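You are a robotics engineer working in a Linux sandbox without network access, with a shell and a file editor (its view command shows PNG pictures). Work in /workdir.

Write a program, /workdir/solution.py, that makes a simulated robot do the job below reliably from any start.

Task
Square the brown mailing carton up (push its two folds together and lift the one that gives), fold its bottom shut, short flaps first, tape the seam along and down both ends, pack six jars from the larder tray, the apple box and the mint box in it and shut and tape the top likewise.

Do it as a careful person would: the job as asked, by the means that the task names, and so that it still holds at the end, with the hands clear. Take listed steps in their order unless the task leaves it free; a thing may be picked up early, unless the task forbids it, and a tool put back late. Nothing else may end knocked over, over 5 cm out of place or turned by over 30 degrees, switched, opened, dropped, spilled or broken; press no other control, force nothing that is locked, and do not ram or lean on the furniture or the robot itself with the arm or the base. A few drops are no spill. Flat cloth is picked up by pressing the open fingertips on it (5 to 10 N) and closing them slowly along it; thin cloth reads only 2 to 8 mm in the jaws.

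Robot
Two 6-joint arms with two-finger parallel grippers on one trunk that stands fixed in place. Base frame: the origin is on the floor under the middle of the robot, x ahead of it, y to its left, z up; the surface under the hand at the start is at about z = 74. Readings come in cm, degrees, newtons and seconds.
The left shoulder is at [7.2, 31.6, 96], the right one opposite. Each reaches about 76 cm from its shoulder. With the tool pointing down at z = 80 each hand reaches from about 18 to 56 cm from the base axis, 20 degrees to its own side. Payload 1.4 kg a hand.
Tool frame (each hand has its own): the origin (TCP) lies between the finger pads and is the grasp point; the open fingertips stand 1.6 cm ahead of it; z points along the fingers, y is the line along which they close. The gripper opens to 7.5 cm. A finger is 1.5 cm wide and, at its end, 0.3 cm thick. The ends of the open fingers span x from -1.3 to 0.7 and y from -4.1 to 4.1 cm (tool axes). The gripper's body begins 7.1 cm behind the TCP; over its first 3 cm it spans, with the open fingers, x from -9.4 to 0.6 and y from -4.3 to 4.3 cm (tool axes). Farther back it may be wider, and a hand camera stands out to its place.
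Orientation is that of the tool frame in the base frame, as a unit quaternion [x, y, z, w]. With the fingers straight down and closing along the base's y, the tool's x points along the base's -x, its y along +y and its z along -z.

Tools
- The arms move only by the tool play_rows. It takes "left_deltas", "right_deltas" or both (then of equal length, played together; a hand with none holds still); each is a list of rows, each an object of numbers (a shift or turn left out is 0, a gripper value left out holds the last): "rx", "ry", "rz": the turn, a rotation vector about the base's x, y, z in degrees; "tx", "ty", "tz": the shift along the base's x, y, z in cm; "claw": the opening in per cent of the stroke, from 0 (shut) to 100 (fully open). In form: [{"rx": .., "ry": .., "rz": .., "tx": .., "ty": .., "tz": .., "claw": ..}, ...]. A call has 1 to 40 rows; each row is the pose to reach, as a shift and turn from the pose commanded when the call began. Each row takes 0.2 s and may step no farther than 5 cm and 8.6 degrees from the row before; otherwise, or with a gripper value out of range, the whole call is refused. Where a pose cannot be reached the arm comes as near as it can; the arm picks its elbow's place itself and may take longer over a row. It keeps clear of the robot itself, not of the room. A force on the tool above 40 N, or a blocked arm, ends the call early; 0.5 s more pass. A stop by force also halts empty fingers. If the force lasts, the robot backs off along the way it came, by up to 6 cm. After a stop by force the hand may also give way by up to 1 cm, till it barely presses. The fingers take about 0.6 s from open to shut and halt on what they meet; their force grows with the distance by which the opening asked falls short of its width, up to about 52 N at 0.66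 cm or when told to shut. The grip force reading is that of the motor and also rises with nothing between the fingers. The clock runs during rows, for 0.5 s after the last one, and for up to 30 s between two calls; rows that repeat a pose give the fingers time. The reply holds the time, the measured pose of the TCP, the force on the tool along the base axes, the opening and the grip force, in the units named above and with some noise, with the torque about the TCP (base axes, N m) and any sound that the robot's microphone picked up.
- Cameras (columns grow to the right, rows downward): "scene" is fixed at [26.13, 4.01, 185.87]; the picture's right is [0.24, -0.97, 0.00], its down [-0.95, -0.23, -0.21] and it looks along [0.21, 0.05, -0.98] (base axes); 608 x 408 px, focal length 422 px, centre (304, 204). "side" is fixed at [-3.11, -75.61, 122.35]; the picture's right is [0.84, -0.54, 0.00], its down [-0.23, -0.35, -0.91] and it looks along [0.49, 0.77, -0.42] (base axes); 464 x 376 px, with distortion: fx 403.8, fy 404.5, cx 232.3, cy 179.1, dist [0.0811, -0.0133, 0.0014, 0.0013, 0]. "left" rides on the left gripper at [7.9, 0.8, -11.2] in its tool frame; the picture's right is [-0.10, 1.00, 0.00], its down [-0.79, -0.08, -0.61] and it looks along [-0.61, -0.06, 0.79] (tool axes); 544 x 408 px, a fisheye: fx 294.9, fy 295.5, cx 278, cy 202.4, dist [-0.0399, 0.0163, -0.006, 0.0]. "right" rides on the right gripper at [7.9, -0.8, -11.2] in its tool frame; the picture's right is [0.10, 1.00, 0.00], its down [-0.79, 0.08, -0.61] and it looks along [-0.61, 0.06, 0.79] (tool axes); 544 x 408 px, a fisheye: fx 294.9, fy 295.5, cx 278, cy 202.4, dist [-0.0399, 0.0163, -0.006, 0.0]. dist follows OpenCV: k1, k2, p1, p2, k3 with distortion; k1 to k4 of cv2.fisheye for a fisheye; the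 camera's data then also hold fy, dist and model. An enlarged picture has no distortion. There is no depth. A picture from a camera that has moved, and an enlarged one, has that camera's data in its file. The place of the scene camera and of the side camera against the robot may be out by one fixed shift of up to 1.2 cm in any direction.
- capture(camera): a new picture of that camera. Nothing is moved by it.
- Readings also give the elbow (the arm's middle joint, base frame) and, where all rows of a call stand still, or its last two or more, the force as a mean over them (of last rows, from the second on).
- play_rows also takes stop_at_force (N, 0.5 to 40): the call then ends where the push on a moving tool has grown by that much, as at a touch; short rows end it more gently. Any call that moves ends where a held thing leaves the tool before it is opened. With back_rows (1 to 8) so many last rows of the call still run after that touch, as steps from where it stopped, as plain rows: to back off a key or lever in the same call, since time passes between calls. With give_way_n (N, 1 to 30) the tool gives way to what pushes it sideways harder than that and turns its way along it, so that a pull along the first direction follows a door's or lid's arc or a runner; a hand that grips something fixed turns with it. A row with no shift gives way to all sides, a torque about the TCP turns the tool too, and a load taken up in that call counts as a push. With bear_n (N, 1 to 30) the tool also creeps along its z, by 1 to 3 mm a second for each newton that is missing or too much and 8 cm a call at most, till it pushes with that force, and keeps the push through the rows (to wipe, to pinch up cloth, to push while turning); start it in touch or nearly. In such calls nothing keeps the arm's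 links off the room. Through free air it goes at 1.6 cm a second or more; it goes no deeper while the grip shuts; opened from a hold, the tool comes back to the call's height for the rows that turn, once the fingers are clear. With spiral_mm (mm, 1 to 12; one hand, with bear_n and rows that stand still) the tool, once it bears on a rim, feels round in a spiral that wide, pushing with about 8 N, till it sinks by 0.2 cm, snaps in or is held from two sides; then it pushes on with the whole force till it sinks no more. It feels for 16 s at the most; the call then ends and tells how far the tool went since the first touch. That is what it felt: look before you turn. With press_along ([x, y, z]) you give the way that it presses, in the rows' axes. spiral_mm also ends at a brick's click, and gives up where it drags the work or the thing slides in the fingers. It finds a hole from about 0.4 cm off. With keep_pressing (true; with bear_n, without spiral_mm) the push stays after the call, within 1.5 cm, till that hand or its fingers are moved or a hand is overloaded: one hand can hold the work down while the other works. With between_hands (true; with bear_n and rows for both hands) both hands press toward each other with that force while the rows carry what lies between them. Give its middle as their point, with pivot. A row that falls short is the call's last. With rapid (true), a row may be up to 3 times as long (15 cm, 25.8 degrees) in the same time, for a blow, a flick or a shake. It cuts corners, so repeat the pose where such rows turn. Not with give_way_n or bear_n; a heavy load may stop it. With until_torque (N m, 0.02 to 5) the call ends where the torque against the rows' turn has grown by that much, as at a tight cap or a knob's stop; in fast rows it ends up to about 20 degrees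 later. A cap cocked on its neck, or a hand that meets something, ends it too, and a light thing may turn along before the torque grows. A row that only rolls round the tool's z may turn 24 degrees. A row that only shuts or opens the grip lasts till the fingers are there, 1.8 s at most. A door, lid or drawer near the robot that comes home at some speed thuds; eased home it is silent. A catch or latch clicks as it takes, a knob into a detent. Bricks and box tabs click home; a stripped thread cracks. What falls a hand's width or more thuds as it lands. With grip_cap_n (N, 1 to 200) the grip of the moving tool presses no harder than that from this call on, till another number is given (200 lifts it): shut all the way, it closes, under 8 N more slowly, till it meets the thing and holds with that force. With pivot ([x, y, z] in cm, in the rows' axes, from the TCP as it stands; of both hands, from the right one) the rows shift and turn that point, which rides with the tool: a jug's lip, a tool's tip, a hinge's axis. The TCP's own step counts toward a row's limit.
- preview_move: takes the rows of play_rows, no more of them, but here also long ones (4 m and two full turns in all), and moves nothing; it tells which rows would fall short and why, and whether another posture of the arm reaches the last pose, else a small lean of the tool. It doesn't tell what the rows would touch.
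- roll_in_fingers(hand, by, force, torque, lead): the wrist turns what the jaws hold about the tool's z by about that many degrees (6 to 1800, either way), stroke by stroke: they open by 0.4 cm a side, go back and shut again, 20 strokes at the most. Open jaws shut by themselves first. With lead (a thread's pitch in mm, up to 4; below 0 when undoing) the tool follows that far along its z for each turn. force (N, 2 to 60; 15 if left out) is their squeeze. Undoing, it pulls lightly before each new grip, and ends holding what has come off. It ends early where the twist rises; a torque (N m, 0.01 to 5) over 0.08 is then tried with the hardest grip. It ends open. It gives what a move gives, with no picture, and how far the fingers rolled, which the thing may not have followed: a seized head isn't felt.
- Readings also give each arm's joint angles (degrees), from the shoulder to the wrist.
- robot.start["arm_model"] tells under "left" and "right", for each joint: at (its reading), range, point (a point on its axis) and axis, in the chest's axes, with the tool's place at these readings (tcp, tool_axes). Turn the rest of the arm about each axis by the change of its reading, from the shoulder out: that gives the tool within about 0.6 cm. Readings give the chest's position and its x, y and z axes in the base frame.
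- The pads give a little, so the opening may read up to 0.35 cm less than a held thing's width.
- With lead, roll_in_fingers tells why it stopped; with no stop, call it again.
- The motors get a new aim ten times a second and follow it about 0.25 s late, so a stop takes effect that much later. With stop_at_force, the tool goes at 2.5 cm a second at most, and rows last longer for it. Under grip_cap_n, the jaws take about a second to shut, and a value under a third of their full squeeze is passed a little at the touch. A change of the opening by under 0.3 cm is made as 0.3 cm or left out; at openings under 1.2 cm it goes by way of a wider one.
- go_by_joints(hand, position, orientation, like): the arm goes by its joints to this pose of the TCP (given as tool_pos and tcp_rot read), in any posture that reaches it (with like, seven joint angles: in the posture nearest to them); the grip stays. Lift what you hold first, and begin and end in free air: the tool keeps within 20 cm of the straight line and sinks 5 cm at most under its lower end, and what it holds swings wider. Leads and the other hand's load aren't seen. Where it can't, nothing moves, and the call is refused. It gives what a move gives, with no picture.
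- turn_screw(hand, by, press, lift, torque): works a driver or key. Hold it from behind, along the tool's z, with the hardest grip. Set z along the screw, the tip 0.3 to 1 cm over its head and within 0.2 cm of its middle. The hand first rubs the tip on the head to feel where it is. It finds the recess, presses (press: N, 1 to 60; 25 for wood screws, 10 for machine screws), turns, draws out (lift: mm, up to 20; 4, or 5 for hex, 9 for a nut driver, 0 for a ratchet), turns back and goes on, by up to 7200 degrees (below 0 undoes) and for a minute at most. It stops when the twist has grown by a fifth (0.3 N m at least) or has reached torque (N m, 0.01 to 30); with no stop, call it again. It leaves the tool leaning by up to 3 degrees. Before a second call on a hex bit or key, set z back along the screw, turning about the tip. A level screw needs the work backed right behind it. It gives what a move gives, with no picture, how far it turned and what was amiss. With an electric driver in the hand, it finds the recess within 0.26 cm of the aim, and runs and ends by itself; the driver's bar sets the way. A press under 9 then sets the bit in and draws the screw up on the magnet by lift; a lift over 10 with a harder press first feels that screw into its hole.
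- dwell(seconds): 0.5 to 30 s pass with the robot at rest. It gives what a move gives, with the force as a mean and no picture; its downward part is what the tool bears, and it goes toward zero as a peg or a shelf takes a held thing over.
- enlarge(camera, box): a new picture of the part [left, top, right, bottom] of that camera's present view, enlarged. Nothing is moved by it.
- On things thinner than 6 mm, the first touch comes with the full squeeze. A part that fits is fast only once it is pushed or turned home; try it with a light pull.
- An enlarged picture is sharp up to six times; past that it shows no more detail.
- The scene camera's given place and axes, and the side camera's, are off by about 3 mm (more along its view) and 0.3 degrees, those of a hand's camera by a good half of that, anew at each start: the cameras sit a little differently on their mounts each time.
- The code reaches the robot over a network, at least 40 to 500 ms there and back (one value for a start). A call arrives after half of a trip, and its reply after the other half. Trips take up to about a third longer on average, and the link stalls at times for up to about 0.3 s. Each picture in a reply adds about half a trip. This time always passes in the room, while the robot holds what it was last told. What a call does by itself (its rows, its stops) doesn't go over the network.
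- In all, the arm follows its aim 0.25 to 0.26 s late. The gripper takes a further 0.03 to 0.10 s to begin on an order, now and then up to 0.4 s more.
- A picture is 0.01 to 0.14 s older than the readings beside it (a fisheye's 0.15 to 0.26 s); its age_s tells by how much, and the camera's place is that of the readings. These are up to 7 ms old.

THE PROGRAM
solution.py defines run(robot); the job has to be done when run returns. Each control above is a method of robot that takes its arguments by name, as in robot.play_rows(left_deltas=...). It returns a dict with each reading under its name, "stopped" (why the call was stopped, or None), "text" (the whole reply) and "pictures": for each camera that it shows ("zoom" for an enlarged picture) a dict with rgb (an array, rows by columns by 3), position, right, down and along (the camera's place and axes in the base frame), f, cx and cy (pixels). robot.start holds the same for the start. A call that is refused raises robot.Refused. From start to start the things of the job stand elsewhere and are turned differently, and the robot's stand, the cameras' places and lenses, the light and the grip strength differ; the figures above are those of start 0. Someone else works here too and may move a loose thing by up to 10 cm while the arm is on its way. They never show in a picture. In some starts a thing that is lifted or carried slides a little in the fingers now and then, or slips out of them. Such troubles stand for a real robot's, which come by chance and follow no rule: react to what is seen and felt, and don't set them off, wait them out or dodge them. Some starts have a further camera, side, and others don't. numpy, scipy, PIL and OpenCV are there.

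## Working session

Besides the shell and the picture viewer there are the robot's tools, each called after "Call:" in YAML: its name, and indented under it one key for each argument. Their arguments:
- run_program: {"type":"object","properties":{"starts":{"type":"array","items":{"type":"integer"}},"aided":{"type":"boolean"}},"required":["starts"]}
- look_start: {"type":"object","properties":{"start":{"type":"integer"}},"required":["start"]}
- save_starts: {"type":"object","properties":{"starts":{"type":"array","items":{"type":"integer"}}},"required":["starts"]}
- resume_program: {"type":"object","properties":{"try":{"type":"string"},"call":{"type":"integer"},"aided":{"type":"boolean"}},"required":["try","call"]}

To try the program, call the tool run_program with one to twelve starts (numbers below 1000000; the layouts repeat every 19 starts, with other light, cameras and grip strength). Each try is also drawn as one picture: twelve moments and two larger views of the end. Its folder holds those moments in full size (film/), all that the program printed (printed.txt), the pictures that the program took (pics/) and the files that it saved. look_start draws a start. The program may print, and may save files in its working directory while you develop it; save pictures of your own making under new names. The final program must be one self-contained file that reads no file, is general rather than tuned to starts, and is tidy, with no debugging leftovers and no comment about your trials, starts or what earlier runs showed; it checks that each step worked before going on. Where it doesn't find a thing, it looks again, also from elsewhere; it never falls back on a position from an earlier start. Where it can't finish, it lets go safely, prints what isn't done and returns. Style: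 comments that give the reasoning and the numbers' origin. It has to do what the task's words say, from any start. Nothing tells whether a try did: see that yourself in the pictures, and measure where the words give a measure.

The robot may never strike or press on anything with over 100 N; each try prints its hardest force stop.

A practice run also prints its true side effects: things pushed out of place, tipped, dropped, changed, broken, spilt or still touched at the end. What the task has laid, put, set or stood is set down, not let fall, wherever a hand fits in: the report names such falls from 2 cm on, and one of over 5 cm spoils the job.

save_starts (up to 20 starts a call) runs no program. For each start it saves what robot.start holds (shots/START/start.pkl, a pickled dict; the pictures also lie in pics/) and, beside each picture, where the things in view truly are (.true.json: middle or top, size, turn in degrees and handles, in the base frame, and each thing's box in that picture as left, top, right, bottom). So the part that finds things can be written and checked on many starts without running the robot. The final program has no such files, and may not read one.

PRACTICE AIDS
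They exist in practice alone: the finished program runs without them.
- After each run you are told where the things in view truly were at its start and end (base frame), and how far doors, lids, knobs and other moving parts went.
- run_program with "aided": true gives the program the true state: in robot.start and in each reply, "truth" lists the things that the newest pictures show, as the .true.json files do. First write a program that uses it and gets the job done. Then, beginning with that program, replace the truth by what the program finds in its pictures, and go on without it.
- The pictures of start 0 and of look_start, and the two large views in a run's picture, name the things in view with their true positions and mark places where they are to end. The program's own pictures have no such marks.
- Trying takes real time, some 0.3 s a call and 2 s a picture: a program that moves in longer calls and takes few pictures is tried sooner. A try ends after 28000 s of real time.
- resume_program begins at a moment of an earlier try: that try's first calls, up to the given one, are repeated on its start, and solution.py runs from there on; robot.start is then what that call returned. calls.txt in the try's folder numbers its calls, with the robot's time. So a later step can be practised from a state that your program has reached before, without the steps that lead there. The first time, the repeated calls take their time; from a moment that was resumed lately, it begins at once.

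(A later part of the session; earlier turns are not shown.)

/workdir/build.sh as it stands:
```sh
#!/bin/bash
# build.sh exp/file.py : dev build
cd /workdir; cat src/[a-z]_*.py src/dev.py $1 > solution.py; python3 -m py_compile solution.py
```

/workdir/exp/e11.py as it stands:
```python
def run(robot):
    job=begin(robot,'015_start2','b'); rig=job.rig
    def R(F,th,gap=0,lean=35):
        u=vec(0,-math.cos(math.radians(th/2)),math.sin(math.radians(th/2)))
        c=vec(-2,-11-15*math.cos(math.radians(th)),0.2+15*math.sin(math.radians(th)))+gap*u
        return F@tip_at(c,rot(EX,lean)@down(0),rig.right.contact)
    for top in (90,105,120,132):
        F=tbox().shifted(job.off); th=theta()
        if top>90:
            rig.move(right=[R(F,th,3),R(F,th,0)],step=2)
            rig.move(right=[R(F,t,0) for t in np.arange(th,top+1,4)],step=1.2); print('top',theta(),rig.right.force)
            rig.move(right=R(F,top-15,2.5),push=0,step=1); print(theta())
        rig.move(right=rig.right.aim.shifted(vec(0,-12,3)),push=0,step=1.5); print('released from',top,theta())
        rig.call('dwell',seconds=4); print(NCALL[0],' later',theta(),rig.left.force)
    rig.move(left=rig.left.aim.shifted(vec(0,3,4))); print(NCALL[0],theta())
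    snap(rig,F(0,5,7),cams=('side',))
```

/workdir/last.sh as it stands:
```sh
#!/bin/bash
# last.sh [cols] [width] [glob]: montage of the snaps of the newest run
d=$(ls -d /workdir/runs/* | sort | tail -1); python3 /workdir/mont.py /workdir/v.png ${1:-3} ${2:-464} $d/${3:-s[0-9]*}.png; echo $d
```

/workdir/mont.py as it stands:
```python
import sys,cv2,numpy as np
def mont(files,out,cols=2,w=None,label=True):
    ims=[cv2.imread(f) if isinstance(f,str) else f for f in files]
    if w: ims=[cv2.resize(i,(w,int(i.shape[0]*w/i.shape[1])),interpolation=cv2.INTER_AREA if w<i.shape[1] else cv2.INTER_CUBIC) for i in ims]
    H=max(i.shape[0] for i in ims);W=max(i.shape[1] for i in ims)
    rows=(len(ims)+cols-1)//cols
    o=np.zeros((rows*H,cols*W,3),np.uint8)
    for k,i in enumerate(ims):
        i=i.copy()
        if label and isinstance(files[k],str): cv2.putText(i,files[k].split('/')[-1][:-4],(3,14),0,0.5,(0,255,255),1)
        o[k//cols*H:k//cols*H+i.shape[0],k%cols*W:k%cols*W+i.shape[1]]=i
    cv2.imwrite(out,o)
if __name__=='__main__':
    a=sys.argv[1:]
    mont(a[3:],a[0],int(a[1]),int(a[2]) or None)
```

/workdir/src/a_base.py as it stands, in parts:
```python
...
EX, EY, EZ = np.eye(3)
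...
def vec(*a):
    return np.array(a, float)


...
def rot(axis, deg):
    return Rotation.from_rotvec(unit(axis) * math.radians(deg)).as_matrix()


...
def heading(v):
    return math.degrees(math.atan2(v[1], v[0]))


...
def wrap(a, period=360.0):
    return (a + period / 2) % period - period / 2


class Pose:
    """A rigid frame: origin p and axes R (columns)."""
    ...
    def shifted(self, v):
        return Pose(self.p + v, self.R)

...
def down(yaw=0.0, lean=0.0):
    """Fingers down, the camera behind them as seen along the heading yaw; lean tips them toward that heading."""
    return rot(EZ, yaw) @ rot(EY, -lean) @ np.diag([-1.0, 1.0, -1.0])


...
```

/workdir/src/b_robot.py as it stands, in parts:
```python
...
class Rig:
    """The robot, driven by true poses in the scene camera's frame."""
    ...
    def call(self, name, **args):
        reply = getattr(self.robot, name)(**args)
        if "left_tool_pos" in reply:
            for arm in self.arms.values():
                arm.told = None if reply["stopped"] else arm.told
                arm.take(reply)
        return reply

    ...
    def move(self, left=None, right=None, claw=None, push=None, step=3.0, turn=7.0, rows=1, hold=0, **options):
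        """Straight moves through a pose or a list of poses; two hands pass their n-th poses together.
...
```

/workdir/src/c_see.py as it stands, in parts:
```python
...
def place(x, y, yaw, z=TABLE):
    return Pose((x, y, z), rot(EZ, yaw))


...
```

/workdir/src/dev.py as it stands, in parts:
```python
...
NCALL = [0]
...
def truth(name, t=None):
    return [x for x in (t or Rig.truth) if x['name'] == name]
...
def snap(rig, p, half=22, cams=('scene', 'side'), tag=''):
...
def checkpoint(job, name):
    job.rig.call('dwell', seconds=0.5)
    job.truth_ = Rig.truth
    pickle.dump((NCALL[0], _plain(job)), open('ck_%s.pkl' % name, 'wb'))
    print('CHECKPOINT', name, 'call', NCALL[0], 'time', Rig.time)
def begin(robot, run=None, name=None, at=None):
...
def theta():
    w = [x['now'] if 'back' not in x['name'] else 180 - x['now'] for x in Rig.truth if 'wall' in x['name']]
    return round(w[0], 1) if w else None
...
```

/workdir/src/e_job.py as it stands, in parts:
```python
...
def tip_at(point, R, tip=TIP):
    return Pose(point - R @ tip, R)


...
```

Call:
resume_program:
  try: "019_start2"
  call: 75
  aided: true

```text
start 2: the program ran to its end; ended at 174 s after 18 calls; force stops 0; side effects: none; picture: runs/020_start2/film.png
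truly, at the start (base frame, cm): brown mailing carton middle [42.4, 0.3, 74.2], turned -110.0 degrees; jar middle [57.4, 30.7, 77.7], turned -90.0 degrees; brown mailing carton inside top [38.4, 1.7, 81.8], turned -110.0 degrees; jar middle [57.4, 22.3, 77.7], turned -81.0 degrees; jar middle [49.5, 30.7, 77.7], turned -81.0 degrees; jar middle [49.5, 22.3, 77.7], turned -99.0 degrees; jar middle [41.6, 30.7, 77.7], turned -99.0 degrees; jar middle [41.6, 22.3, 77.7], turned -90.0 degrees; apple box middle [43.8, -51.8, 77.6], turned -102.0 degrees; mint box middle [56.1, -49.3, 77.6], turned -58.0 degrees; brown mailing carton back bottom flap middle [29.1, -10.8, 75.1], turned to 0.0 degrees (shut 90.0, open 0.0); brown mailing carton back wall middle [37.1, -13.8, 75.1], turned to 178.0 degrees (shut 90.0, open 0.0); brown mailing carton right bottom flap middle [28.2, -14.2, 74.4], turned to -0.0 degrees (shut 90.0, open 0.0); brown mailing carton right wall middle [35.9, -17.1, 74.4], turned to 2.0 degrees (shut 90.0, open 0.0); brown mailing carton back top flap middle [45.2, -16.8, 75.1], turned to 0.0 degrees (shut 90.0, open 0.0); brown mailing carton right top flap middle [43.6, -19.9, 74.4], turned to -0.0 degrees (shut 90.0, open 0.0)
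truly, at the end (base frame, cm): brown mailing carton middle [37.6, -8.4, 86.4], turned -48.0 degrees; jar middle [57.4, 30.7, 77.7], turned -90.0 degrees; brown mailing carton inside top [43.4, -3.3, 90.6], turned -48.0 degrees; jar middle [57.4, 22.3, 77.7], turned -81.0 degrees; jar middle [49.5, 30.7, 77.7], turned -81.0 degrees; jar middle [49.5, 22.3, 77.7], turned -99.0 degrees; jar middle [41.6, 30.7, 77.7], turned -99.0 degrees; jar middle [41.6, 22.3, 77.7], turned -90.0 degrees; apple box middle [43.8, -51.8, 77.6], turned -102.0 degrees; mint box middle [56.1, -49.3, 77.6], turned -58.0 degrees; brown mailing carton front bottom flap middle [37.7, -8.4, 95.0], turned to 0.6 degrees (shut 90.0, open 0.0); brown mailing carton right bottom flap middle [50.8, -11.7, 94.6], turned to -0.0 degrees (shut 90.0, open 0.0); brown mailing carton front top flap middle [37.7, -8.4, 77.8], turned to 1.3 degrees (shut 90.0, open 0.0); brown mailing carton right wall middle [50.8, -11.7, 86.4], turned to 89.9 degrees (shut 90.0, open 0.0); red tape gun middle [53.1, -31.4, 76.9], turned 15.0 degrees; brown mailing carton right top flap middle [50.8, -11.7, 78.2], turned to -0.0 degrees (shut 90.0, open 0.0)
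truly, parts that move: brown mailing carton back bottom flap turns from 90 (shut) to 0 (open) degrees: 0 at the start, -13 to 0 on the way, -0.6 at the end; brown mailing carton back wall turns from 90 (shut) to 0 (open) degrees: 178 at the start, 45 to 178 on the way, 90.1 at the end; brown mailing carton right bottom flap turns from 90 (shut) to 0 (open) degrees: -0 at the start, -0 to -0 on the way, -0 at the end; brown mailing carton right wall turns from 90 (shut) to 0 (open) degrees: 2 at the start, 2 to 135 on the way, 89.9 at the end; brown mailing carton back top flap turns from 90 (shut) to 0 (open) degrees: 0 at the start, 0 to 0 on the way, 0 at the end; brown mailing carton right top flap turns from 90 (shut) to 0 (open) degrees: -0 at the start, -0 to -0 on the way, -0 at the end; brown mailing carton left wall turns from 90 (shut) to 0 (open) degrees: 90.8 at the start, 89.9 to 135 on the way, 89.9 at the end; brown mailing carton left bottom flap turns from 90 (shut) to 0 (open) degrees: 0 at the start, 0 to 0 on the way, 0 at the end
[78] T : C [43.6, -4.8, 74.2] yaw -95 tilt 0; backB=0; backW=88; frontB=1; leftB=0; leftW=92; rightB=-0; rightW=92
[79] grip l aim [34.  -2.6 91.8] err [ 0.06 -0.09  0.66] [-0.3 -2.  -0.3] F [ 1. -0. -0.] gap 0.31 q [ 60  12 152 -61 100 -65]
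[79] T : C [43.1, -4.6, 74.8] yaw -96 tilt 5; backB=-13; backW=90; frontB=1; leftB=0; leftW=90; rightB=-0; rightW=90
[81] T : C [35.5, -5.2, 83.5] yaw -80 tilt 47; backB=-2; backW=90; frontB=1; leftB=0; leftW=90; rightB=-0
[83] T : C [35.4, -7.1, 89.1] yaw -64 tilt 73; backB=-2; backW=90; frontB=1; leftB=0; leftW=90; rightB=-0
[85] T : C [37.2, -8.4, 90.3] yaw -48 tilt 99; backB=-2; backW=90; frontB=1; leftB=0; leftW=90; rightB=-0
[86] down l aim [49.4  2.5 97.1] err [ 0.02 -0.14  0.43] [-0.7  0.   0. ] F [ 1. -0.  4.] gap 0.31 q [30 24 82 31 77 -6]
[91] T : C [37.6, -8.4, 86.4] yaw -48 tilt 90; frontB=1; frontT=1; red tape gun [53.1, -31.4, 76.9] yaw 15 tilt 0; rightB=-0; rightT=-0; rightW=90
    {'name': 'brown mailing carton', 'centre': [37.6, -8.4, 86.4], 'size': [22.0, 9.6, 0.4], 'yaw': -48.0, 'tilt': 90, 'foot_top_z': [81.6, 91.2]}
    {'name': 'brown mailing carton inside', 'top': [43.4, -3.3, 90.6], 'size': [20.8, 13.8], 'yaw': -48.0}
    {'name': 'brown mailing carton front bottom flap', 'centre': [37.7, -8.4, 95.0], 'handles': [[35.3, -5.7, 98.0]], 'moves': 'turns', 'axis': [-0.66, 0.75, 0.0], 'pivot': [37.6, -8.4, 91.2], 'now': 0.6, 'shut_open': [90.0, 0.0]}
    {'name': 'brown mailing carton right bottom flap', 'centre': [50.8, -11.7, 94.6], 'handles': [[49.0, -13.3, 97.6]], 'moves': 'turns', 'axis': [-0.75, -0.66, 0.0], 'pivot': [50.8, -11.7, 90.8], 'now': -0.0, 'shut_open': [90.0, 0.0]}
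    {'name': 'brown mailing carton front top flap', 'centre': [37.7, -8.4, 77.8], 'handles': [[37.8, -8.3, 74.8]], 'moves': 'turns', 'axis': [0.66, -0.75, 0.0], 'pivot': [37.6, -8.4, 81.6], 'now': 1.3, 'shut_open': [90.0, 0.0]}
    {'name': 'brown mailing carton right wall', 'centre': [50.8, -11.7, 86.4], 'moves': 'turns', 'axis': [0.0, 0.0, 1.0], 'pivot': [45.1, -16.5, 86.4], 'now': 89.9, 'shut_open': [90.0, 0.0]}
    {'name': 'brown mailing carton right top flap', 'centre': [50.8, -11.7, 78.2], 'handles': [[50.8, -11.7, 75.2]], 'moves': 'turns', 'axis': [0.75, 0.66, 0.0], 'pivot': [50.8, -11.7, 82.0], 'now': -0.0, 'shut_open': [90.0, 0.0]}
CHECKPOINT e call 93 time 173.6
```

```bash
cd /workdir && ./last.sh 4 400 "[sc][0-9a]*.png"; head -c 900 $(ls -d runs/* | tail -1)/printed.txt
```

```text
/workdir/runs/020_start2
[78] T : C [43.6, -4.8, 74.2] yaw -95 tilt 0; backB=0; backW=88; frontB=1; leftB=0; leftW=92; rightB=-0; rightW=92
[79] grip l aim [34.  -2.6 91.8] err [ 0.06 -0.09  0.66] [-0.3 -2.  -0.3] F [ 1. -0. -0.] gap 0.31 q [ 60  12 152 -61 100 -65]
[79] T : C [43.1, -4.6, 74.8] yaw -96 tilt 5; backB=-13; backW=90; frontB=1; leftB=0; leftW=90; rightB=-0; rightW=90
[81] T : C [35.5, -5.2, 83.5] yaw -80 tilt 47; backB=-2; backW=90; frontB=1; leftB=0; leftW=90; rightB=-0
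[83] T : C [35.4, -7.1, 89.1] yaw -64 tilt 73; backB=-2; backW=90; frontB=1; leftB=0; leftW=90; rightB=-0
[85] T : C [37.2, -8.4, 90.3] yaw -48 tilt 99; backB=-2; backW=90; frontB=1; leftB=0; leftW=90; rightB=-0
[86] down l aim [49.4  2.5 97.1] err [ 0.02 -0.14  0.43] [-0.7  0.   0. ] F [ 1. -0.  4.] gap 0.31 q [30 24 82 31 77 -6]
[91] T : C [37.6, -8.4, 86.4] yaw -48 tilt 90; frontB=1; frontT=1; red tape gun [53.1, -31.4, 76.9] ya[ WARN:0@0.009] global loadsave.cpp:275 findDecoder imread_('/workdir/runs/020_start2/[sc][0-9a]*.png.png'): can't open/read file: check file path/integrity
Traceback (most recent call last):
  File "/workdir/mont.py", line 15, in <module>
    mont(a[3:],a[0],int(a[1]),int(a[2]) or None)
    ~~~~^^^^^^^^^^^^^^^^^^^^^^^^^^^^^^^^^^^^^^^^
  File "/workdir/mont.py", line 4, in mont
    if w: ims=[cv2.resize(i,(w,int(i.shape[0]*w/i.shape[1])),interpolation=cv2.INTER_AREA if w<i.shape[1] else cv2.INTER_CUBIC) for i in ims]
                                   ^^^^^^^
AttributeError: 'NoneType' object has no attribute 'shape'
```

View /workdir/v.png

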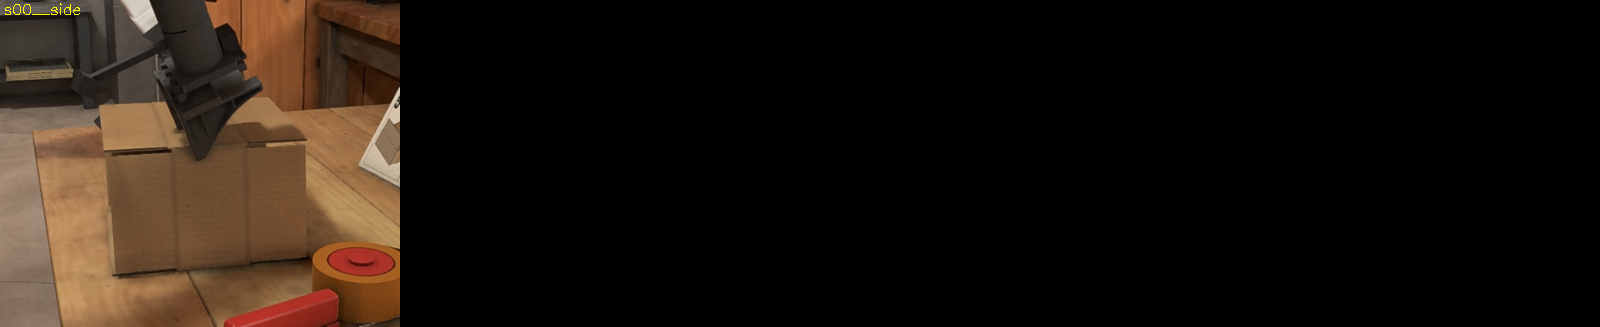

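```bash
cd /workdir
./last.sh 4 400 "[sc][0-9a]*"
```

```text
/workdir/runs/020_start2
```

View /workdir/v.png

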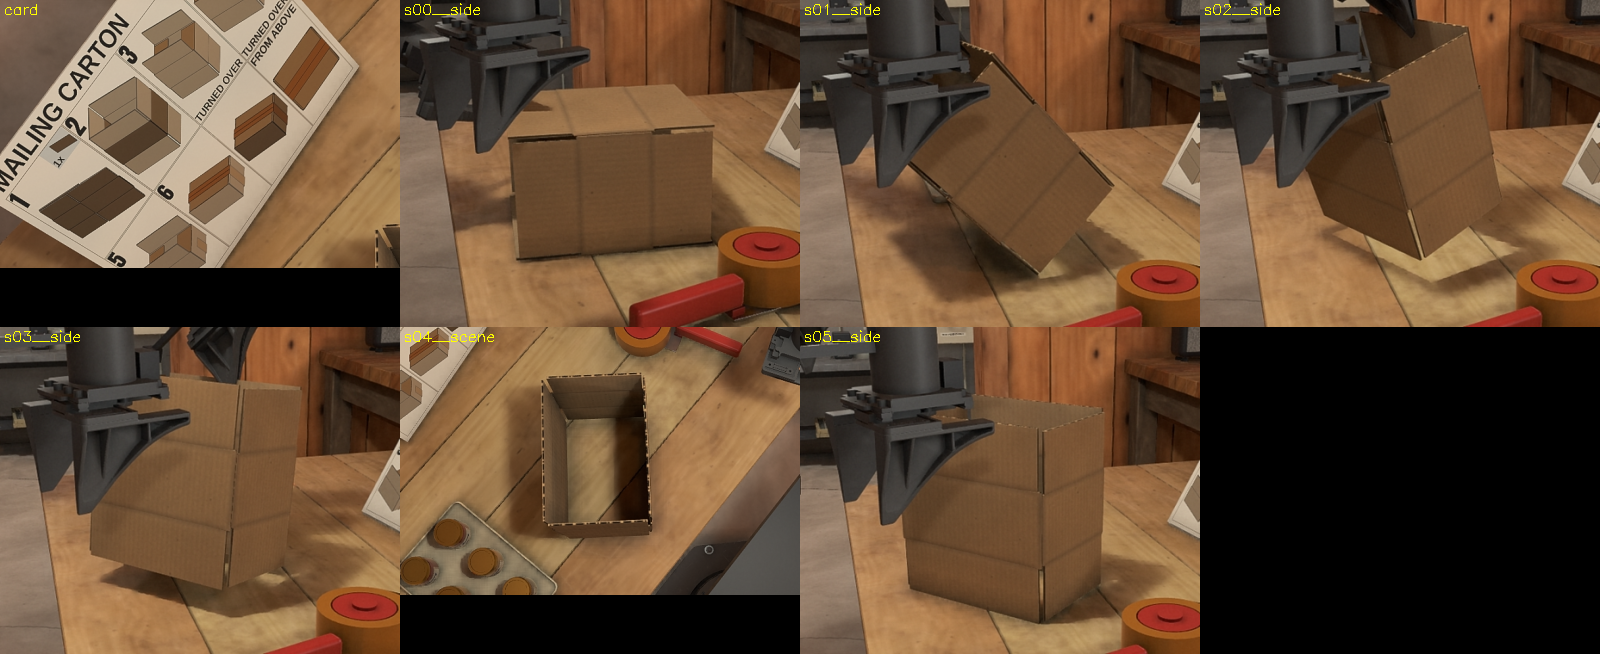

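View /workdir/runs/020_start2/card.png

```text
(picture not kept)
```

```bash
cd /workdir && cat >> src/dev.py <<'E'
def tstand():
    """true frame of the standing carton: on the table, x = long axis toward near-left"""
    t = truth('brown mailing carton inside')
    if t: return place(*t[0]['top'][:2], 135 + wrap(t[0]['yaw'] - 135, 180))
    t = truth('brown mailing carton')[0]; h = 135 + wrap(t['yaw'] - 135, 180)
    return place(*t['centre'][:2], h) @ Pose((0, -7.68 if t['centre'][2] > 83 else 7.68, 0))
def flaps(which='bottom'):
    return ' '.join('%s=%.0f' % (x['name'].split()[3][0].upper(), x['now']) for x in sorted(Rig.truth, key=lambda x: x['name']) if which + ' flap' in x['name'])
E
cat > exp/e17.py <<'E'
def run(robot):
    job=begin(robot,'020_start2','e'); rig=job.rig; L,R=rig.left,rig.right
    S=tstand().shifted(job.off); h=heading(S.R[:,0])
    def on(out,half,z,a,r=6.0,gap=0.0):
        a=math.radians(a); n=out*math.cos(a)+EZ*math.sin(a); d=-out*math.sin(a)+EZ*math.cos(a)
        return S(half*out+z*EZ+r*d+(0.35+gap)*n)
    def ls(a,gap=0): return tip_at(on(EX,11,16.8,a,gap=gap),down(h-180,np.interp(a,[0,90,140],[50,35,12])))
    def rs(a,gap=0): return tip_at(on(-EX,11,16.8,a,gap=gap),rot(S.R[:,1],-np.interp(a,[0,90],[25,5]))@down(h-90,25))
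    def rl(a,gap=0): return tip_at(on(EY,7.5,17.2,a,gap=gap),down(h-90,np.interp(a,[0,90,140],[55,35,12])))
    def rep(tag): print(NCALL[0],tag,flaps(),'th',theta(),'F',L.force.round(0),R.force.round(0),[t['centre'] for t in truth('brown mailing carton')])
    rig.move(left=ls(0,2),claw=0)
    rig.move(left=[ls(a) for a in range(0,46,15)],step=1.2); rep('45')
    rig.move(left=[ls(a) for a in range(60,91,15)],step=1.2); rep('90')
    rig.move(left=[ls(60,1),ls(30,1.5)],step=2); rep('released'); rig.call('dwell',seconds=3); rep('3s')
    rig.move(left=[ls(a) for a in range(45,106,15)],step=1.5); rep('105'); rig.call('dwell',seconds=10)
    rig.move(left=[ls(80,1),ls(45,1.5)],step=2); rep('released after 10s'); rig.call('dwell',seconds=5); rep('5s')
    rig.move(right=[rs(0,3).shifted(vec(-8,-10,2)),rs(0,2)],claw=0)
    rig.move(right=[rs(a) for a in range(0,106,15)],step=1.2); rep('r105'); snap(rig,S(0,0,17),half=16)
    rig.move(right=[rs(80,1),rs(45,1),rs(20,2),rs(0,3)],step=2); rep('released')
    rig.move(left=ls(45,1.5).shifted(vec(-8,8,4)))
    rig.move(right=[rl(0,4).shifted(vec(3,-10,0)),rl(0,2)])
    checkpoint(job,'f')
    for a in (10,20,35,50,70,90):
        rig.move(right=rl(a),step=1,stop_at_force=12); rep('long %d'%a)
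        if a in (20,90): snap(rig,S(0,0,17),half=16)
E
./build.sh exp/e17.py && python3 dry.py
```

```text
  [107] LIMIT right room -0.6 at row 7/8 [ 53.31 -14.74  98.  ] [  9.  55.  26.  85.  56. -23.]
dry time 53
```

Call:
resume_program:
  try: "020_start2"
  call: 93
  aided: true

```text
start 2: the program ran to its end; ended at 240 s after 27 calls; force stops 0; side effects: none; picture: runs/021_start2/film.png
truly, at the start (base frame, cm): brown mailing carton middle [42.4, 0.3, 74.2], turned -110.0 degrees; jar middle [57.4, 30.7, 77.7], turned -90.0 degrees; brown mailing carton inside top [38.4, 1.7, 81.8], turned -110.0 degrees; jar middle [57.4, 22.3, 77.7], turned -81.0 degrees; jar middle [49.5, 30.7, 77.7], turned -81.0 degrees; jar middle [49.5, 22.3, 77.7], turned -99.0 degrees; jar middle [41.6, 30.7, 77.7], turned -99.0 degrees; jar middle [41.6, 22.3, 77.7], turned -90.0 degrees; apple box middle [43.8, -51.8, 77.6], turned -102.0 degrees; mint box middle [56.1, -49.3, 77.6], turned -58.0 degrees; brown mailing carton back bottom flap middle [29.1, -10.8, 75.1], turned to 0.0 degrees (shut 90.0, open 0.0); brown mailing carton back wall middle [37.1, -13.8, 75.1], turned to 178.0 degrees (shut 90.0, open 0.0); brown mailing carton right bottom flap middle [28.2, -14.2, 74.4], turned to -0.0 degrees (shut 90.0, open 0.0); brown mailing carton right wall middle [35.9, -17.1, 74.4], turned to 2.0 degrees (shut 90.0, open 0.0); brown mailing carton back top flap middle [45.2, -16.8, 75.1], turned to 0.0 degrees (shut 90.0, open 0.0); brown mailing carton right top flap middle [43.6, -19.9, 74.4], turned to -0.0 degrees (shut 90.0, open 0.0)
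truly, at the end (base frame, cm): brown mailing carton middle [47.6, -3.2, 86.4], turned -34.0 degrees; jar middle [57.4, 30.7, 77.7], turned -90.0 degrees; brown mailing carton inside top [52.0, 3.2, 90.6], turned -34.0 degrees; jar middle [57.4, 22.3, 77.7], turned -81.0 degrees; jar middle [49.5, 30.7, 77.7], turned -81.0 degrees; jar middle [49.5, 22.3, 77.7], turned -99.0 degrees; jar middle [41.6, 30.7, 77.7], turned -99.0 degrees; jar middle [41.6, 22.3, 77.7], turned -90.0 degrees; apple box middle [43.8, -51.8, 77.6], turned -102.0 degrees; mint box middle [56.1, -49.3, 77.6], turned -58.0 degrees; brown mailing carton front bottom flap middle [47.7, -3.1, 95.0], turned to 1.3 degrees (shut 90.0, open 0.0); brown mailing carton left bottom flap middle [44.1, 8.3, 94.6], turned to 1.3 degrees (shut 90.0, open 0.0); brown mailing carton left wall middle [44.1, 8.4, 86.4], turned to 76.5 degrees (shut 90.0, open 0.0); brown mailing carton front top flap middle [47.6, -3.2, 77.8], turned to -0.4 degrees (shut 90.0, open 0.0); brown mailing carton left top flap middle [44.1, 8.4, 78.2], turned to 0.0 degrees (shut 90.0, open 0.0); brown mailing carton right bottom flap middle [62.5, -4.3, 94.6], turned to -0.0 degrees (shut 90.0, open 0.0)
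truly, parts that move: brown mailing carton back bottom flap turns from 90 (shut) to 0 (open) degrees: 0 at the start, -13 to 0 on the way, -0.6 at the end; brown mailing carton back wall turns from 90 (shut) to 0 (open) degrees: 178 at the start, 87.8 to 178 on the way, 90.6 at the end; brown mailing carton right bottom flap turns from 90 (shut) to 0 (open) degrees: -0 at the start, -0 to -0 on the way, -0 at the end; brown mailing carton right wall turns from 90 (shut) to 0 (open) degrees: 2 at the start, 2 to 92.2 on the way, 76.5 at the end; brown mailing carton back top flap turns from 90 (shut) to 0 (open) degrees: 0 at the start, 0 to 0 on the way, 0 at the end; brown mailing carton right top flap turns from 90 (shut) to 0 (open) degrees: -0 at the start, -0 to -0 on the way, -0 at the end; brown mailing carton left bottom flap turns from 90 (shut) to 0 (open) degrees: 0 at the start, 0 to 3.5 on the way, 1.3 at the end; brown mailing carton left wall turns from 90 (shut) to 0 (open) degrees: 92.2 at the start, 76.5 to 92.2 on the way, 76.5 at the end
95 45 B=-1 F=1 L=0 th 89.9 F [-2.  1. -1.] [ 1.  1. -0.] [[40.6, -11.7, 86.4]]
96 90 B=-1 F=1 L=2 th 89.5 F [-2.  2. -0.] [-0.  0. -1.] [[42.4, -13.8, 86.4]]
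97 released B=-1 F=1 L=2 th 89.5 F [ 2. -2.  0.] [0. 1. 0.] [[42.4, -13.8, 86.4]]
98 3s B=-1 F=1 L=2 th 89.5 F [ 1. -1.  1.] [1. 0. 1.] [[42.4, -13.8, 86.4]]
99 105 B=-1 F=1 L=3 th 89.4 F [-3.  2.  2.] [ 0. -0.  0.] [[43.4, -14.8, 86.4]]
101 released after 10s B=-1 F=1 L=1 th 89.4 F [ 1. -2.  1.] [ 0. -1.  1.] [[43.4, -14.8, 86.4]]
102 5s B=-1 F=1 L=1 th 89.4 F [ 1. -1.  1.] [ 1. -0. -1.] [[43.4, -14.8, 86.4]]
104 r105 F=5 L=1 R=-0 th 76.5 F [ 1. -0. -0.] [-2. -1.  6.] [[47.5, -3.4, 86.4]]
[106] T : C [47.6, -3.4, 86.4] yaw -34 tilt 90; frontB=5; frontT=-0; leftB=1; leftW=76; rightB=-0; rightW=76
  [107] LIMIT right room -0.6 at row 7/8 [ 53.31 -14.74  98.  ] [  9.  55.  26.  85.  56. -23.]
107 released F=1 L=1 R=-0 th 76.5 F [ 1. -0. -0.] [-5.  0. -2.] [[47.6, -3.2, 86.4]]
CHECKPOINT f call 110 time 227.1
111 long 10 F=1 L=1 R=-0 th 76.5 F [ 0. -0.  0.] [-1.  0.  1.] [[47.6, -3.2, 86.4]]
112 long 20 B=-1 F=1 L=1 R=-0 th 76.5 F [ 1. -0.  1.] [-2. -0. -0.] [[47.6, -3.2, 86.4]]
[114] T : C [47.6, -3.2, 86.4] yaw -34 tilt 90; backB=-1; frontB=1; frontT=-0; leftB=1; leftW=76; rightB=-0
115 long 35 B=-1 F=1 L=1 R=-0 th 76.5 F [ 0. -1. -0.] [-0. -1. -0.] [[47.6, -3.2, 86.4]]
116 long 50 B=-1 F=1 L=1 R=-0 th 76.5 F [-1. -1. -1.] [-2. -1. -1.] [[47.6, -3.2, 86.4]]
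117 long 70 F=1 L=1 R=-0 th 76.5 F [-1. -1. -0.] [-1. -1. -0.] [[47.6, -3.2, 86.4]]
118 long 90 F=1 L=1 R=-0 th 76.5 F [-1. -0. -0.] [-3. -2. -0.] [[47.6, -3.2, 86.4]]
[120] T : C [47.6, -3.2, 86.4] yaw -34 tilt 90; frontB=1; frontT=-0; leftB=1; leftT=0; leftW=76; rightB=-0
```

```bash
cd /workdir && ./last.sh 3 440
```

```text
/workdir/runs/021_start2
```

View /workdir/v.png

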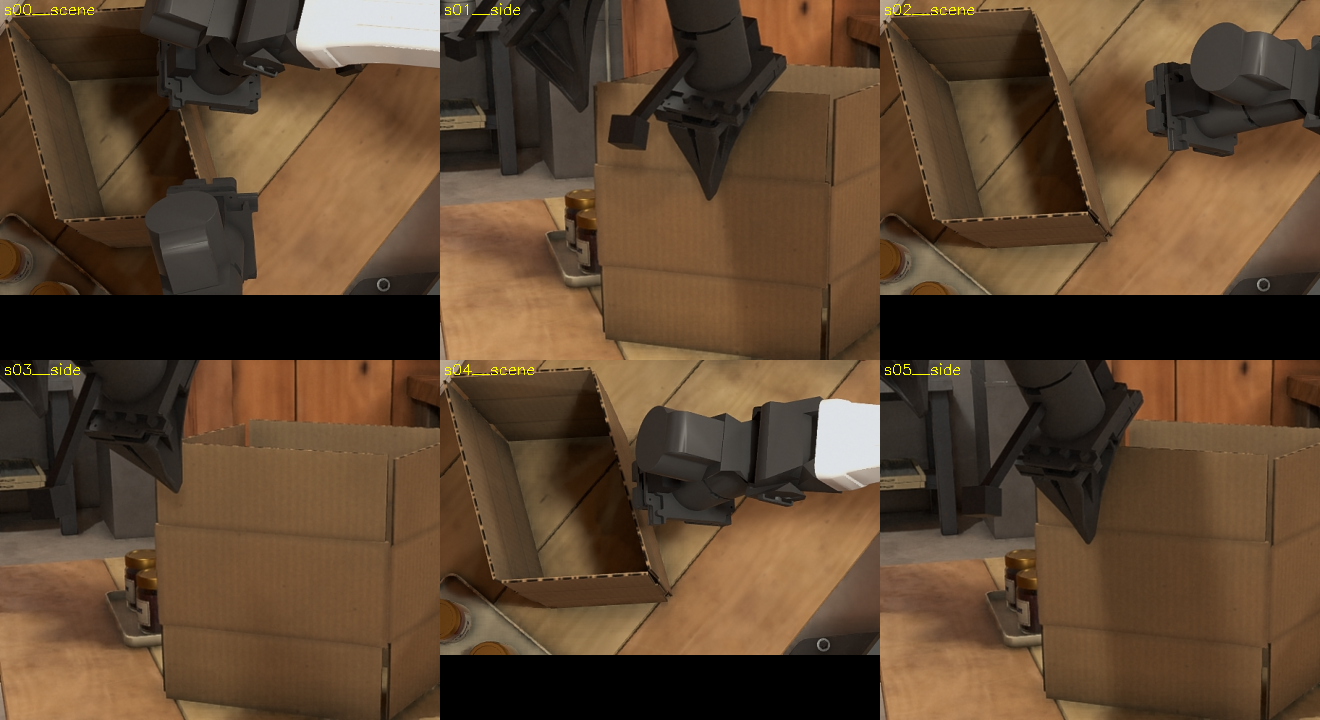

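```bash
cd /workdir
cat > exp/e17.py <<'E'
def run(robot):
    job=begin(robot,'020_start2','e'); rig=job.rig; L,R=rig.left,rig.right
    S=tstand().shifted(job.off); h=heading(S.R[:,0])
    def on(out,half,z,a,r=6.0,gap=0.0,u=0):
        a=math.radians(a); n=out*math.cos(a)+EZ*math.sin(a); d=-out*math.sin(a)+EZ*math.cos(a)
        return S(half*out+z*EZ+r*d+(0.5+gap)*n+u)
    def ls(a,gap=0): return tip_at(on(EX,11,16.8,a,gap=gap),down(h-180,np.interp(a,[0,90,140],[40,30,15])))
    def rs(a,gap=0): return tip_at(on(-EX,11,16.8,a,gap=gap,u=-1*EY*a/90),rot(S.R[:,1],-14)@down(h-90,np.interp(a,[0,90,140],[35,28,20])))
    def rl(a,gap=0): return tip_at(on(EY,7.5,17.2,a,gap=gap),down(h-90,np.interp(a,[0,90,140],[40,30,15])))
    def ll(a,gap=0): return tip_at(on(-EY,7.5,17.2,a,gap=gap),rot(S.R[:,0],14)@down(h-180,35))
    def rep(tag): print(NCALL[0],tag,flaps(),'th',theta(),'F',L.force.round(0),R.force.round(0),[t['centre'] for t in truth('brown mailing carton')])
    def both(f,g,A,gap=0,**k): rig.move(left=[f(a,gap) for a in A],right=[g(a,gap) for a in A],**k)
    rig.move(left=ls(0,3).shifted(3*EZ),right=rs(0,3).shifted(vec(-6,-9,3)),claw=0); both(ls,rs,[0],2)
    both(ls,rs,range(0,31,15),step=1); rep('30')
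    both(ls,rs,range(45,91,15),step=1.2); rep('90'); snap(rig,S(0,0,17),half=16)
    both(ls,rs,[60,30],1.2,step=2); rep('released'); rig.call('dwell',seconds=3); rep('3s')
    both(ls,rs,range(45,106,15),step=1.5); rep('105'); rig.call('dwell',seconds=10)
    both(ls,rs,[80,45],1.2,step=2); rep('released after 10s'); rig.call('dwell',seconds=5); rep('5s')
    checkpoint(job,'f')
    rig.move(left=[L.aim.shifted(5*EZ),ll(0,2).shifted(4*EZ),ll(0,2)],right=[R.aim.shifted(4*EZ-2*EX),rl(0,2).shifted(4*EZ),rl(0,2)])
    for a in (8,16,25,35,50,70,90):
        both(ll,rl,[a],step=1,stop_at_force=12); rep('long %d'%a)
        if a in (25,90): snap(rig,S(0,0,17),half=16)
E
./build.sh exp/e17.py && python3 dry.py
```

```text
dry time 44
```

Call:
resume_program:
  try: "020_start2"
  call: 93
  aided: true

```text
start 2: the program ran to its end; ended at 231 s after 25 calls; force stops 0; side effects: pc carton back bottom is still touched; pc carton front bottom is still touched; picture: runs/022_start2/film.png
truly, at the start (base frame, cm): brown mailing carton middle [42.4, 0.3, 74.2], turned -110.0 degrees; jar middle [57.4, 30.7, 77.7], turned -90.0 degrees; brown mailing carton inside top [38.4, 1.7, 81.8], turned -110.0 degrees; jar middle [57.4, 22.3, 77.7], turned -81.0 degrees; jar middle [49.5, 30.7, 77.7], turned -81.0 degrees; jar middle [49.5, 22.3, 77.7], turned -99.0 degrees; jar middle [41.6, 30.7, 77.7], turned -99.0 degrees; jar middle [41.6, 22.3, 77.7], turned -90.0 degrees; apple box middle [43.8, -51.8, 77.6], turned -102.0 degrees; mint box middle [56.1, -49.3, 77.6], turned -58.0 degrees; brown mailing carton back bottom flap middle [29.1, -10.8, 75.1], turned to 0.0 degrees (shut 90.0, open 0.0); brown mailing carton back wall middle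 [37.1, -13.8, 75.1], turned to 178.0 degrees (shut 90.0, open 0.0); brown mailing carton right bottom flap middle [28.2, -14.2, 74.4], turned to -0.0 degrees (shut 90.0, open 0.0); brown mailing carton right wall middle [35.9, -17.1, 74.4], turned to 2.0 degrees (shut 90.0, open 0.0); brown mailing carton back top flap middle [45.2, -16.8, 75.1], turned to 0.0 degrees (shut 90.0, open 0.0); brown mailing carton right top flap middle [43.6, -19.9, 74.4], turned to -0.0 degrees (shut 90.0, open 0.0)
truly, at the end (base frame, cm): brown mailing carton middle [39.3, -7.3, 86.4], turned -48.0 degrees; jar middle [57.4, 30.7, 77.7], turned -90.0 degrees; brown mailing carton inside top [45.0, -2.2, 90.6], turned -48.0 degrees; jar middle [57.4, 22.3, 77.7], turned -81.0 degrees; jar middle [49.5, 30.7, 77.7], turned -81.0 degrees; jar middle [49.5, 22.3, 77.7], turned -99.0 degrees; jar middle [41.6, 30.7, 77.7], turned -99.0 degrees; jar middle [41.6, 22.3, 77.7], turned -90.0 degrees; apple box middle [43.8, -51.8, 77.6], turned -102.0 degrees; mint box middle [56.1, -49.3, 77.6], turned -58.0 degrees; brown mailing carton front bottom flap middle [39.4, -7.2, 95.0], turned to 3.6 degrees (shut 90.0, open 0.0); brown mailing carton back bottom flap middle [50.7, 2.7, 95.0], turned to 2.3 degrees (shut 90.0, open 0.0); brown mailing carton back wall middle [50.8, 2.8, 86.4], turned to 90.2 degrees (shut 90.0, open 0.0); brown mailing carton left bottom flap middle [39.8, 3.7, 92.7], turned to 59.9 degrees (shut 90.0, open 0.0); brown mailing carton right bottom flap middle [50.2, -8.1, 92.6], turned to 61.7 degrees (shut 90.0, open 0.0); brown mailing carton left wall middle [37.6, 6.1, 86.4], turned to 89.8 degrees (shut 90.0, open 0.0)
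truly, parts that move: brown mailing carton back bottom flap turns from 90 (shut) to 0 (open) degrees: 0 at the start, -0.7 to 5.3 on the way, 2.3 at the end; brown mailing carton back wall turns from 90 (shut) to 0 (open) degrees: 178 at the start, 90 to 178 on the way, 90.2 at the end; brown mailing carton right bottom flap turns from 90 (shut) to 0 (open) degrees: -0 at the start, -0 to 104 on the way, 61.7 at the end; brown mailing carton right wall turns from 90 (shut) to 0 (open) degrees: 2 at the start, 2 to 89.9 on the way, 87.4 at the end; brown mailing carton back top flap turns from 90 (shut) to 0 (open) degrees: 0 at the start, 0 to 0 on the way, 0 at the end; brown mailing carton right top flap turns from 90 (shut) to 0 (open) degrees: -0 at the start, -0 to -0 on the way, -0 at the end; brown mailing carton front bottom flap turns from 90 (shut) to 0 (open) degrees: 0.6 at the start, -0.3 to 5.5 on the way, 3.6 at the end; brown mailing carton front top flap turns from 90 (shut) to 0 (open) degrees: 1.3 at the start, 1.3 to 1.3 on the way, 1.3 at the end
96 30 B=-1 F=1 L=20 R=15 th 89.0 F [-5.  5. -0.] [ 2. -4.  0.] [[37.7, -8.1, 86.4]]
97 90 B=-1 F=1 L=88 R=88 th 88.3 F [-3.  3.  3.] [ 1. -2.  4.] [[37.8, -8.0, 86.4]]
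[99] T : C [37.8, -8.0, 86.4] yaw -47 tilt 90; backB=-1; frontB=1; leftB=88; leftW=88; rightB=88; rightW=88
100 released B=-1 F=1 L=47 R=47 th 88.3 F [ 2. -2.  0.] [-1.  0. -0.] [[37.7, -8.0, 86.4]]
101 3s B=-1 F=1 L=47 R=47 th 88.3 F [ 1. -1. -0.] [ 0.  0. -1.] [[37.7, -8.0, 86.4]]
102 105 B=-1 F=-0 L=101 R=104 th 87.4 F [-1.  3.  3.] [-2. -1.  3.] [[37.7, -7.7, 86.4]]
104 released after 10s B=-1 F=-0 L=60 R=62 th 87.4 F [ 1. -2.  1.] [-2.  0. -1.] [[37.7, -7.7, 86.4]]
105 5s B=-1 F=-0 L=60 R=62 th 87.4 F [ 0. -1.  0.] [ 1.  1. -1.] [[37.7, -7.7, 86.4]]
CHECKPOINT f call 106 time 213.6
108 long 8 B=3 F=3 L=60 R=62 th 88.5 F [5. 0. 0.] [-2. -2. -0.] [[37.7, -8.1, 86.4]]
109 long 16 B=5 F=5 L=60 R=62 th 89.8 F [ 6. -0.  3.] [-4. -3. -1.] [[37.9, -8.4, 86.4]]
110 long 25 B=5 F=5 L=60 R=62 th 90.0 F [5. 6. 4.] [-7. -5.  3.] [[38.1, -8.3, 86.4]]
[112] T : C [38.1, -8.3, 86.4] yaw -47 tilt 90; backB=5; backW=90; frontB=5; leftB=60; leftW=90; rightB=62
113 long 35 B=5 F=6 L=60 R=62 th 89.9 F [ 6. 10.  7.] [-12.  -9.  11.] [[38.4, -8.0, 86.4]]
  [114] play_rows STOPPED: stopped in row 2 (left hand): the force on the tool changed by as much as was asked; the c
114 long 50 B=4 F=4 L=60 R=62 th 89.6 F [1. 2. 0.] [-2. -1.  3.] [[39.1, -7.4, 86.4]]
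  [115] play_rows STOPPED: stopped in row 3 (right hand): the force on the tool changed by as much as was asked; the 
115 long 70 B=3 F=3 L=60 R=62 th 89.7 F [-2.  1. -1.] [ 0. -0.  2.] [[39.2, -7.4, 86.4]]
  [116] play_rows STOPPED: stopped in row 3 (right hand): the force on the tool changed by as much as was asked; the 
116 long 90 B=2 F=4 L=60 R=62 th 89.8 F [-1.  3.  0.] [ 0. -0.  1.] [[39.3, -7.3, 86.4]]
[118] T : C [39.3, -7.3, 86.4] yaw -48 tilt 90; backB=2; backW=90; frontB=4; leftB=60; leftW=90; rightB=62
```

```bash
cd /workdir && ./last.sh 3 440
```

```text
/workdir/runs/022_start2
```

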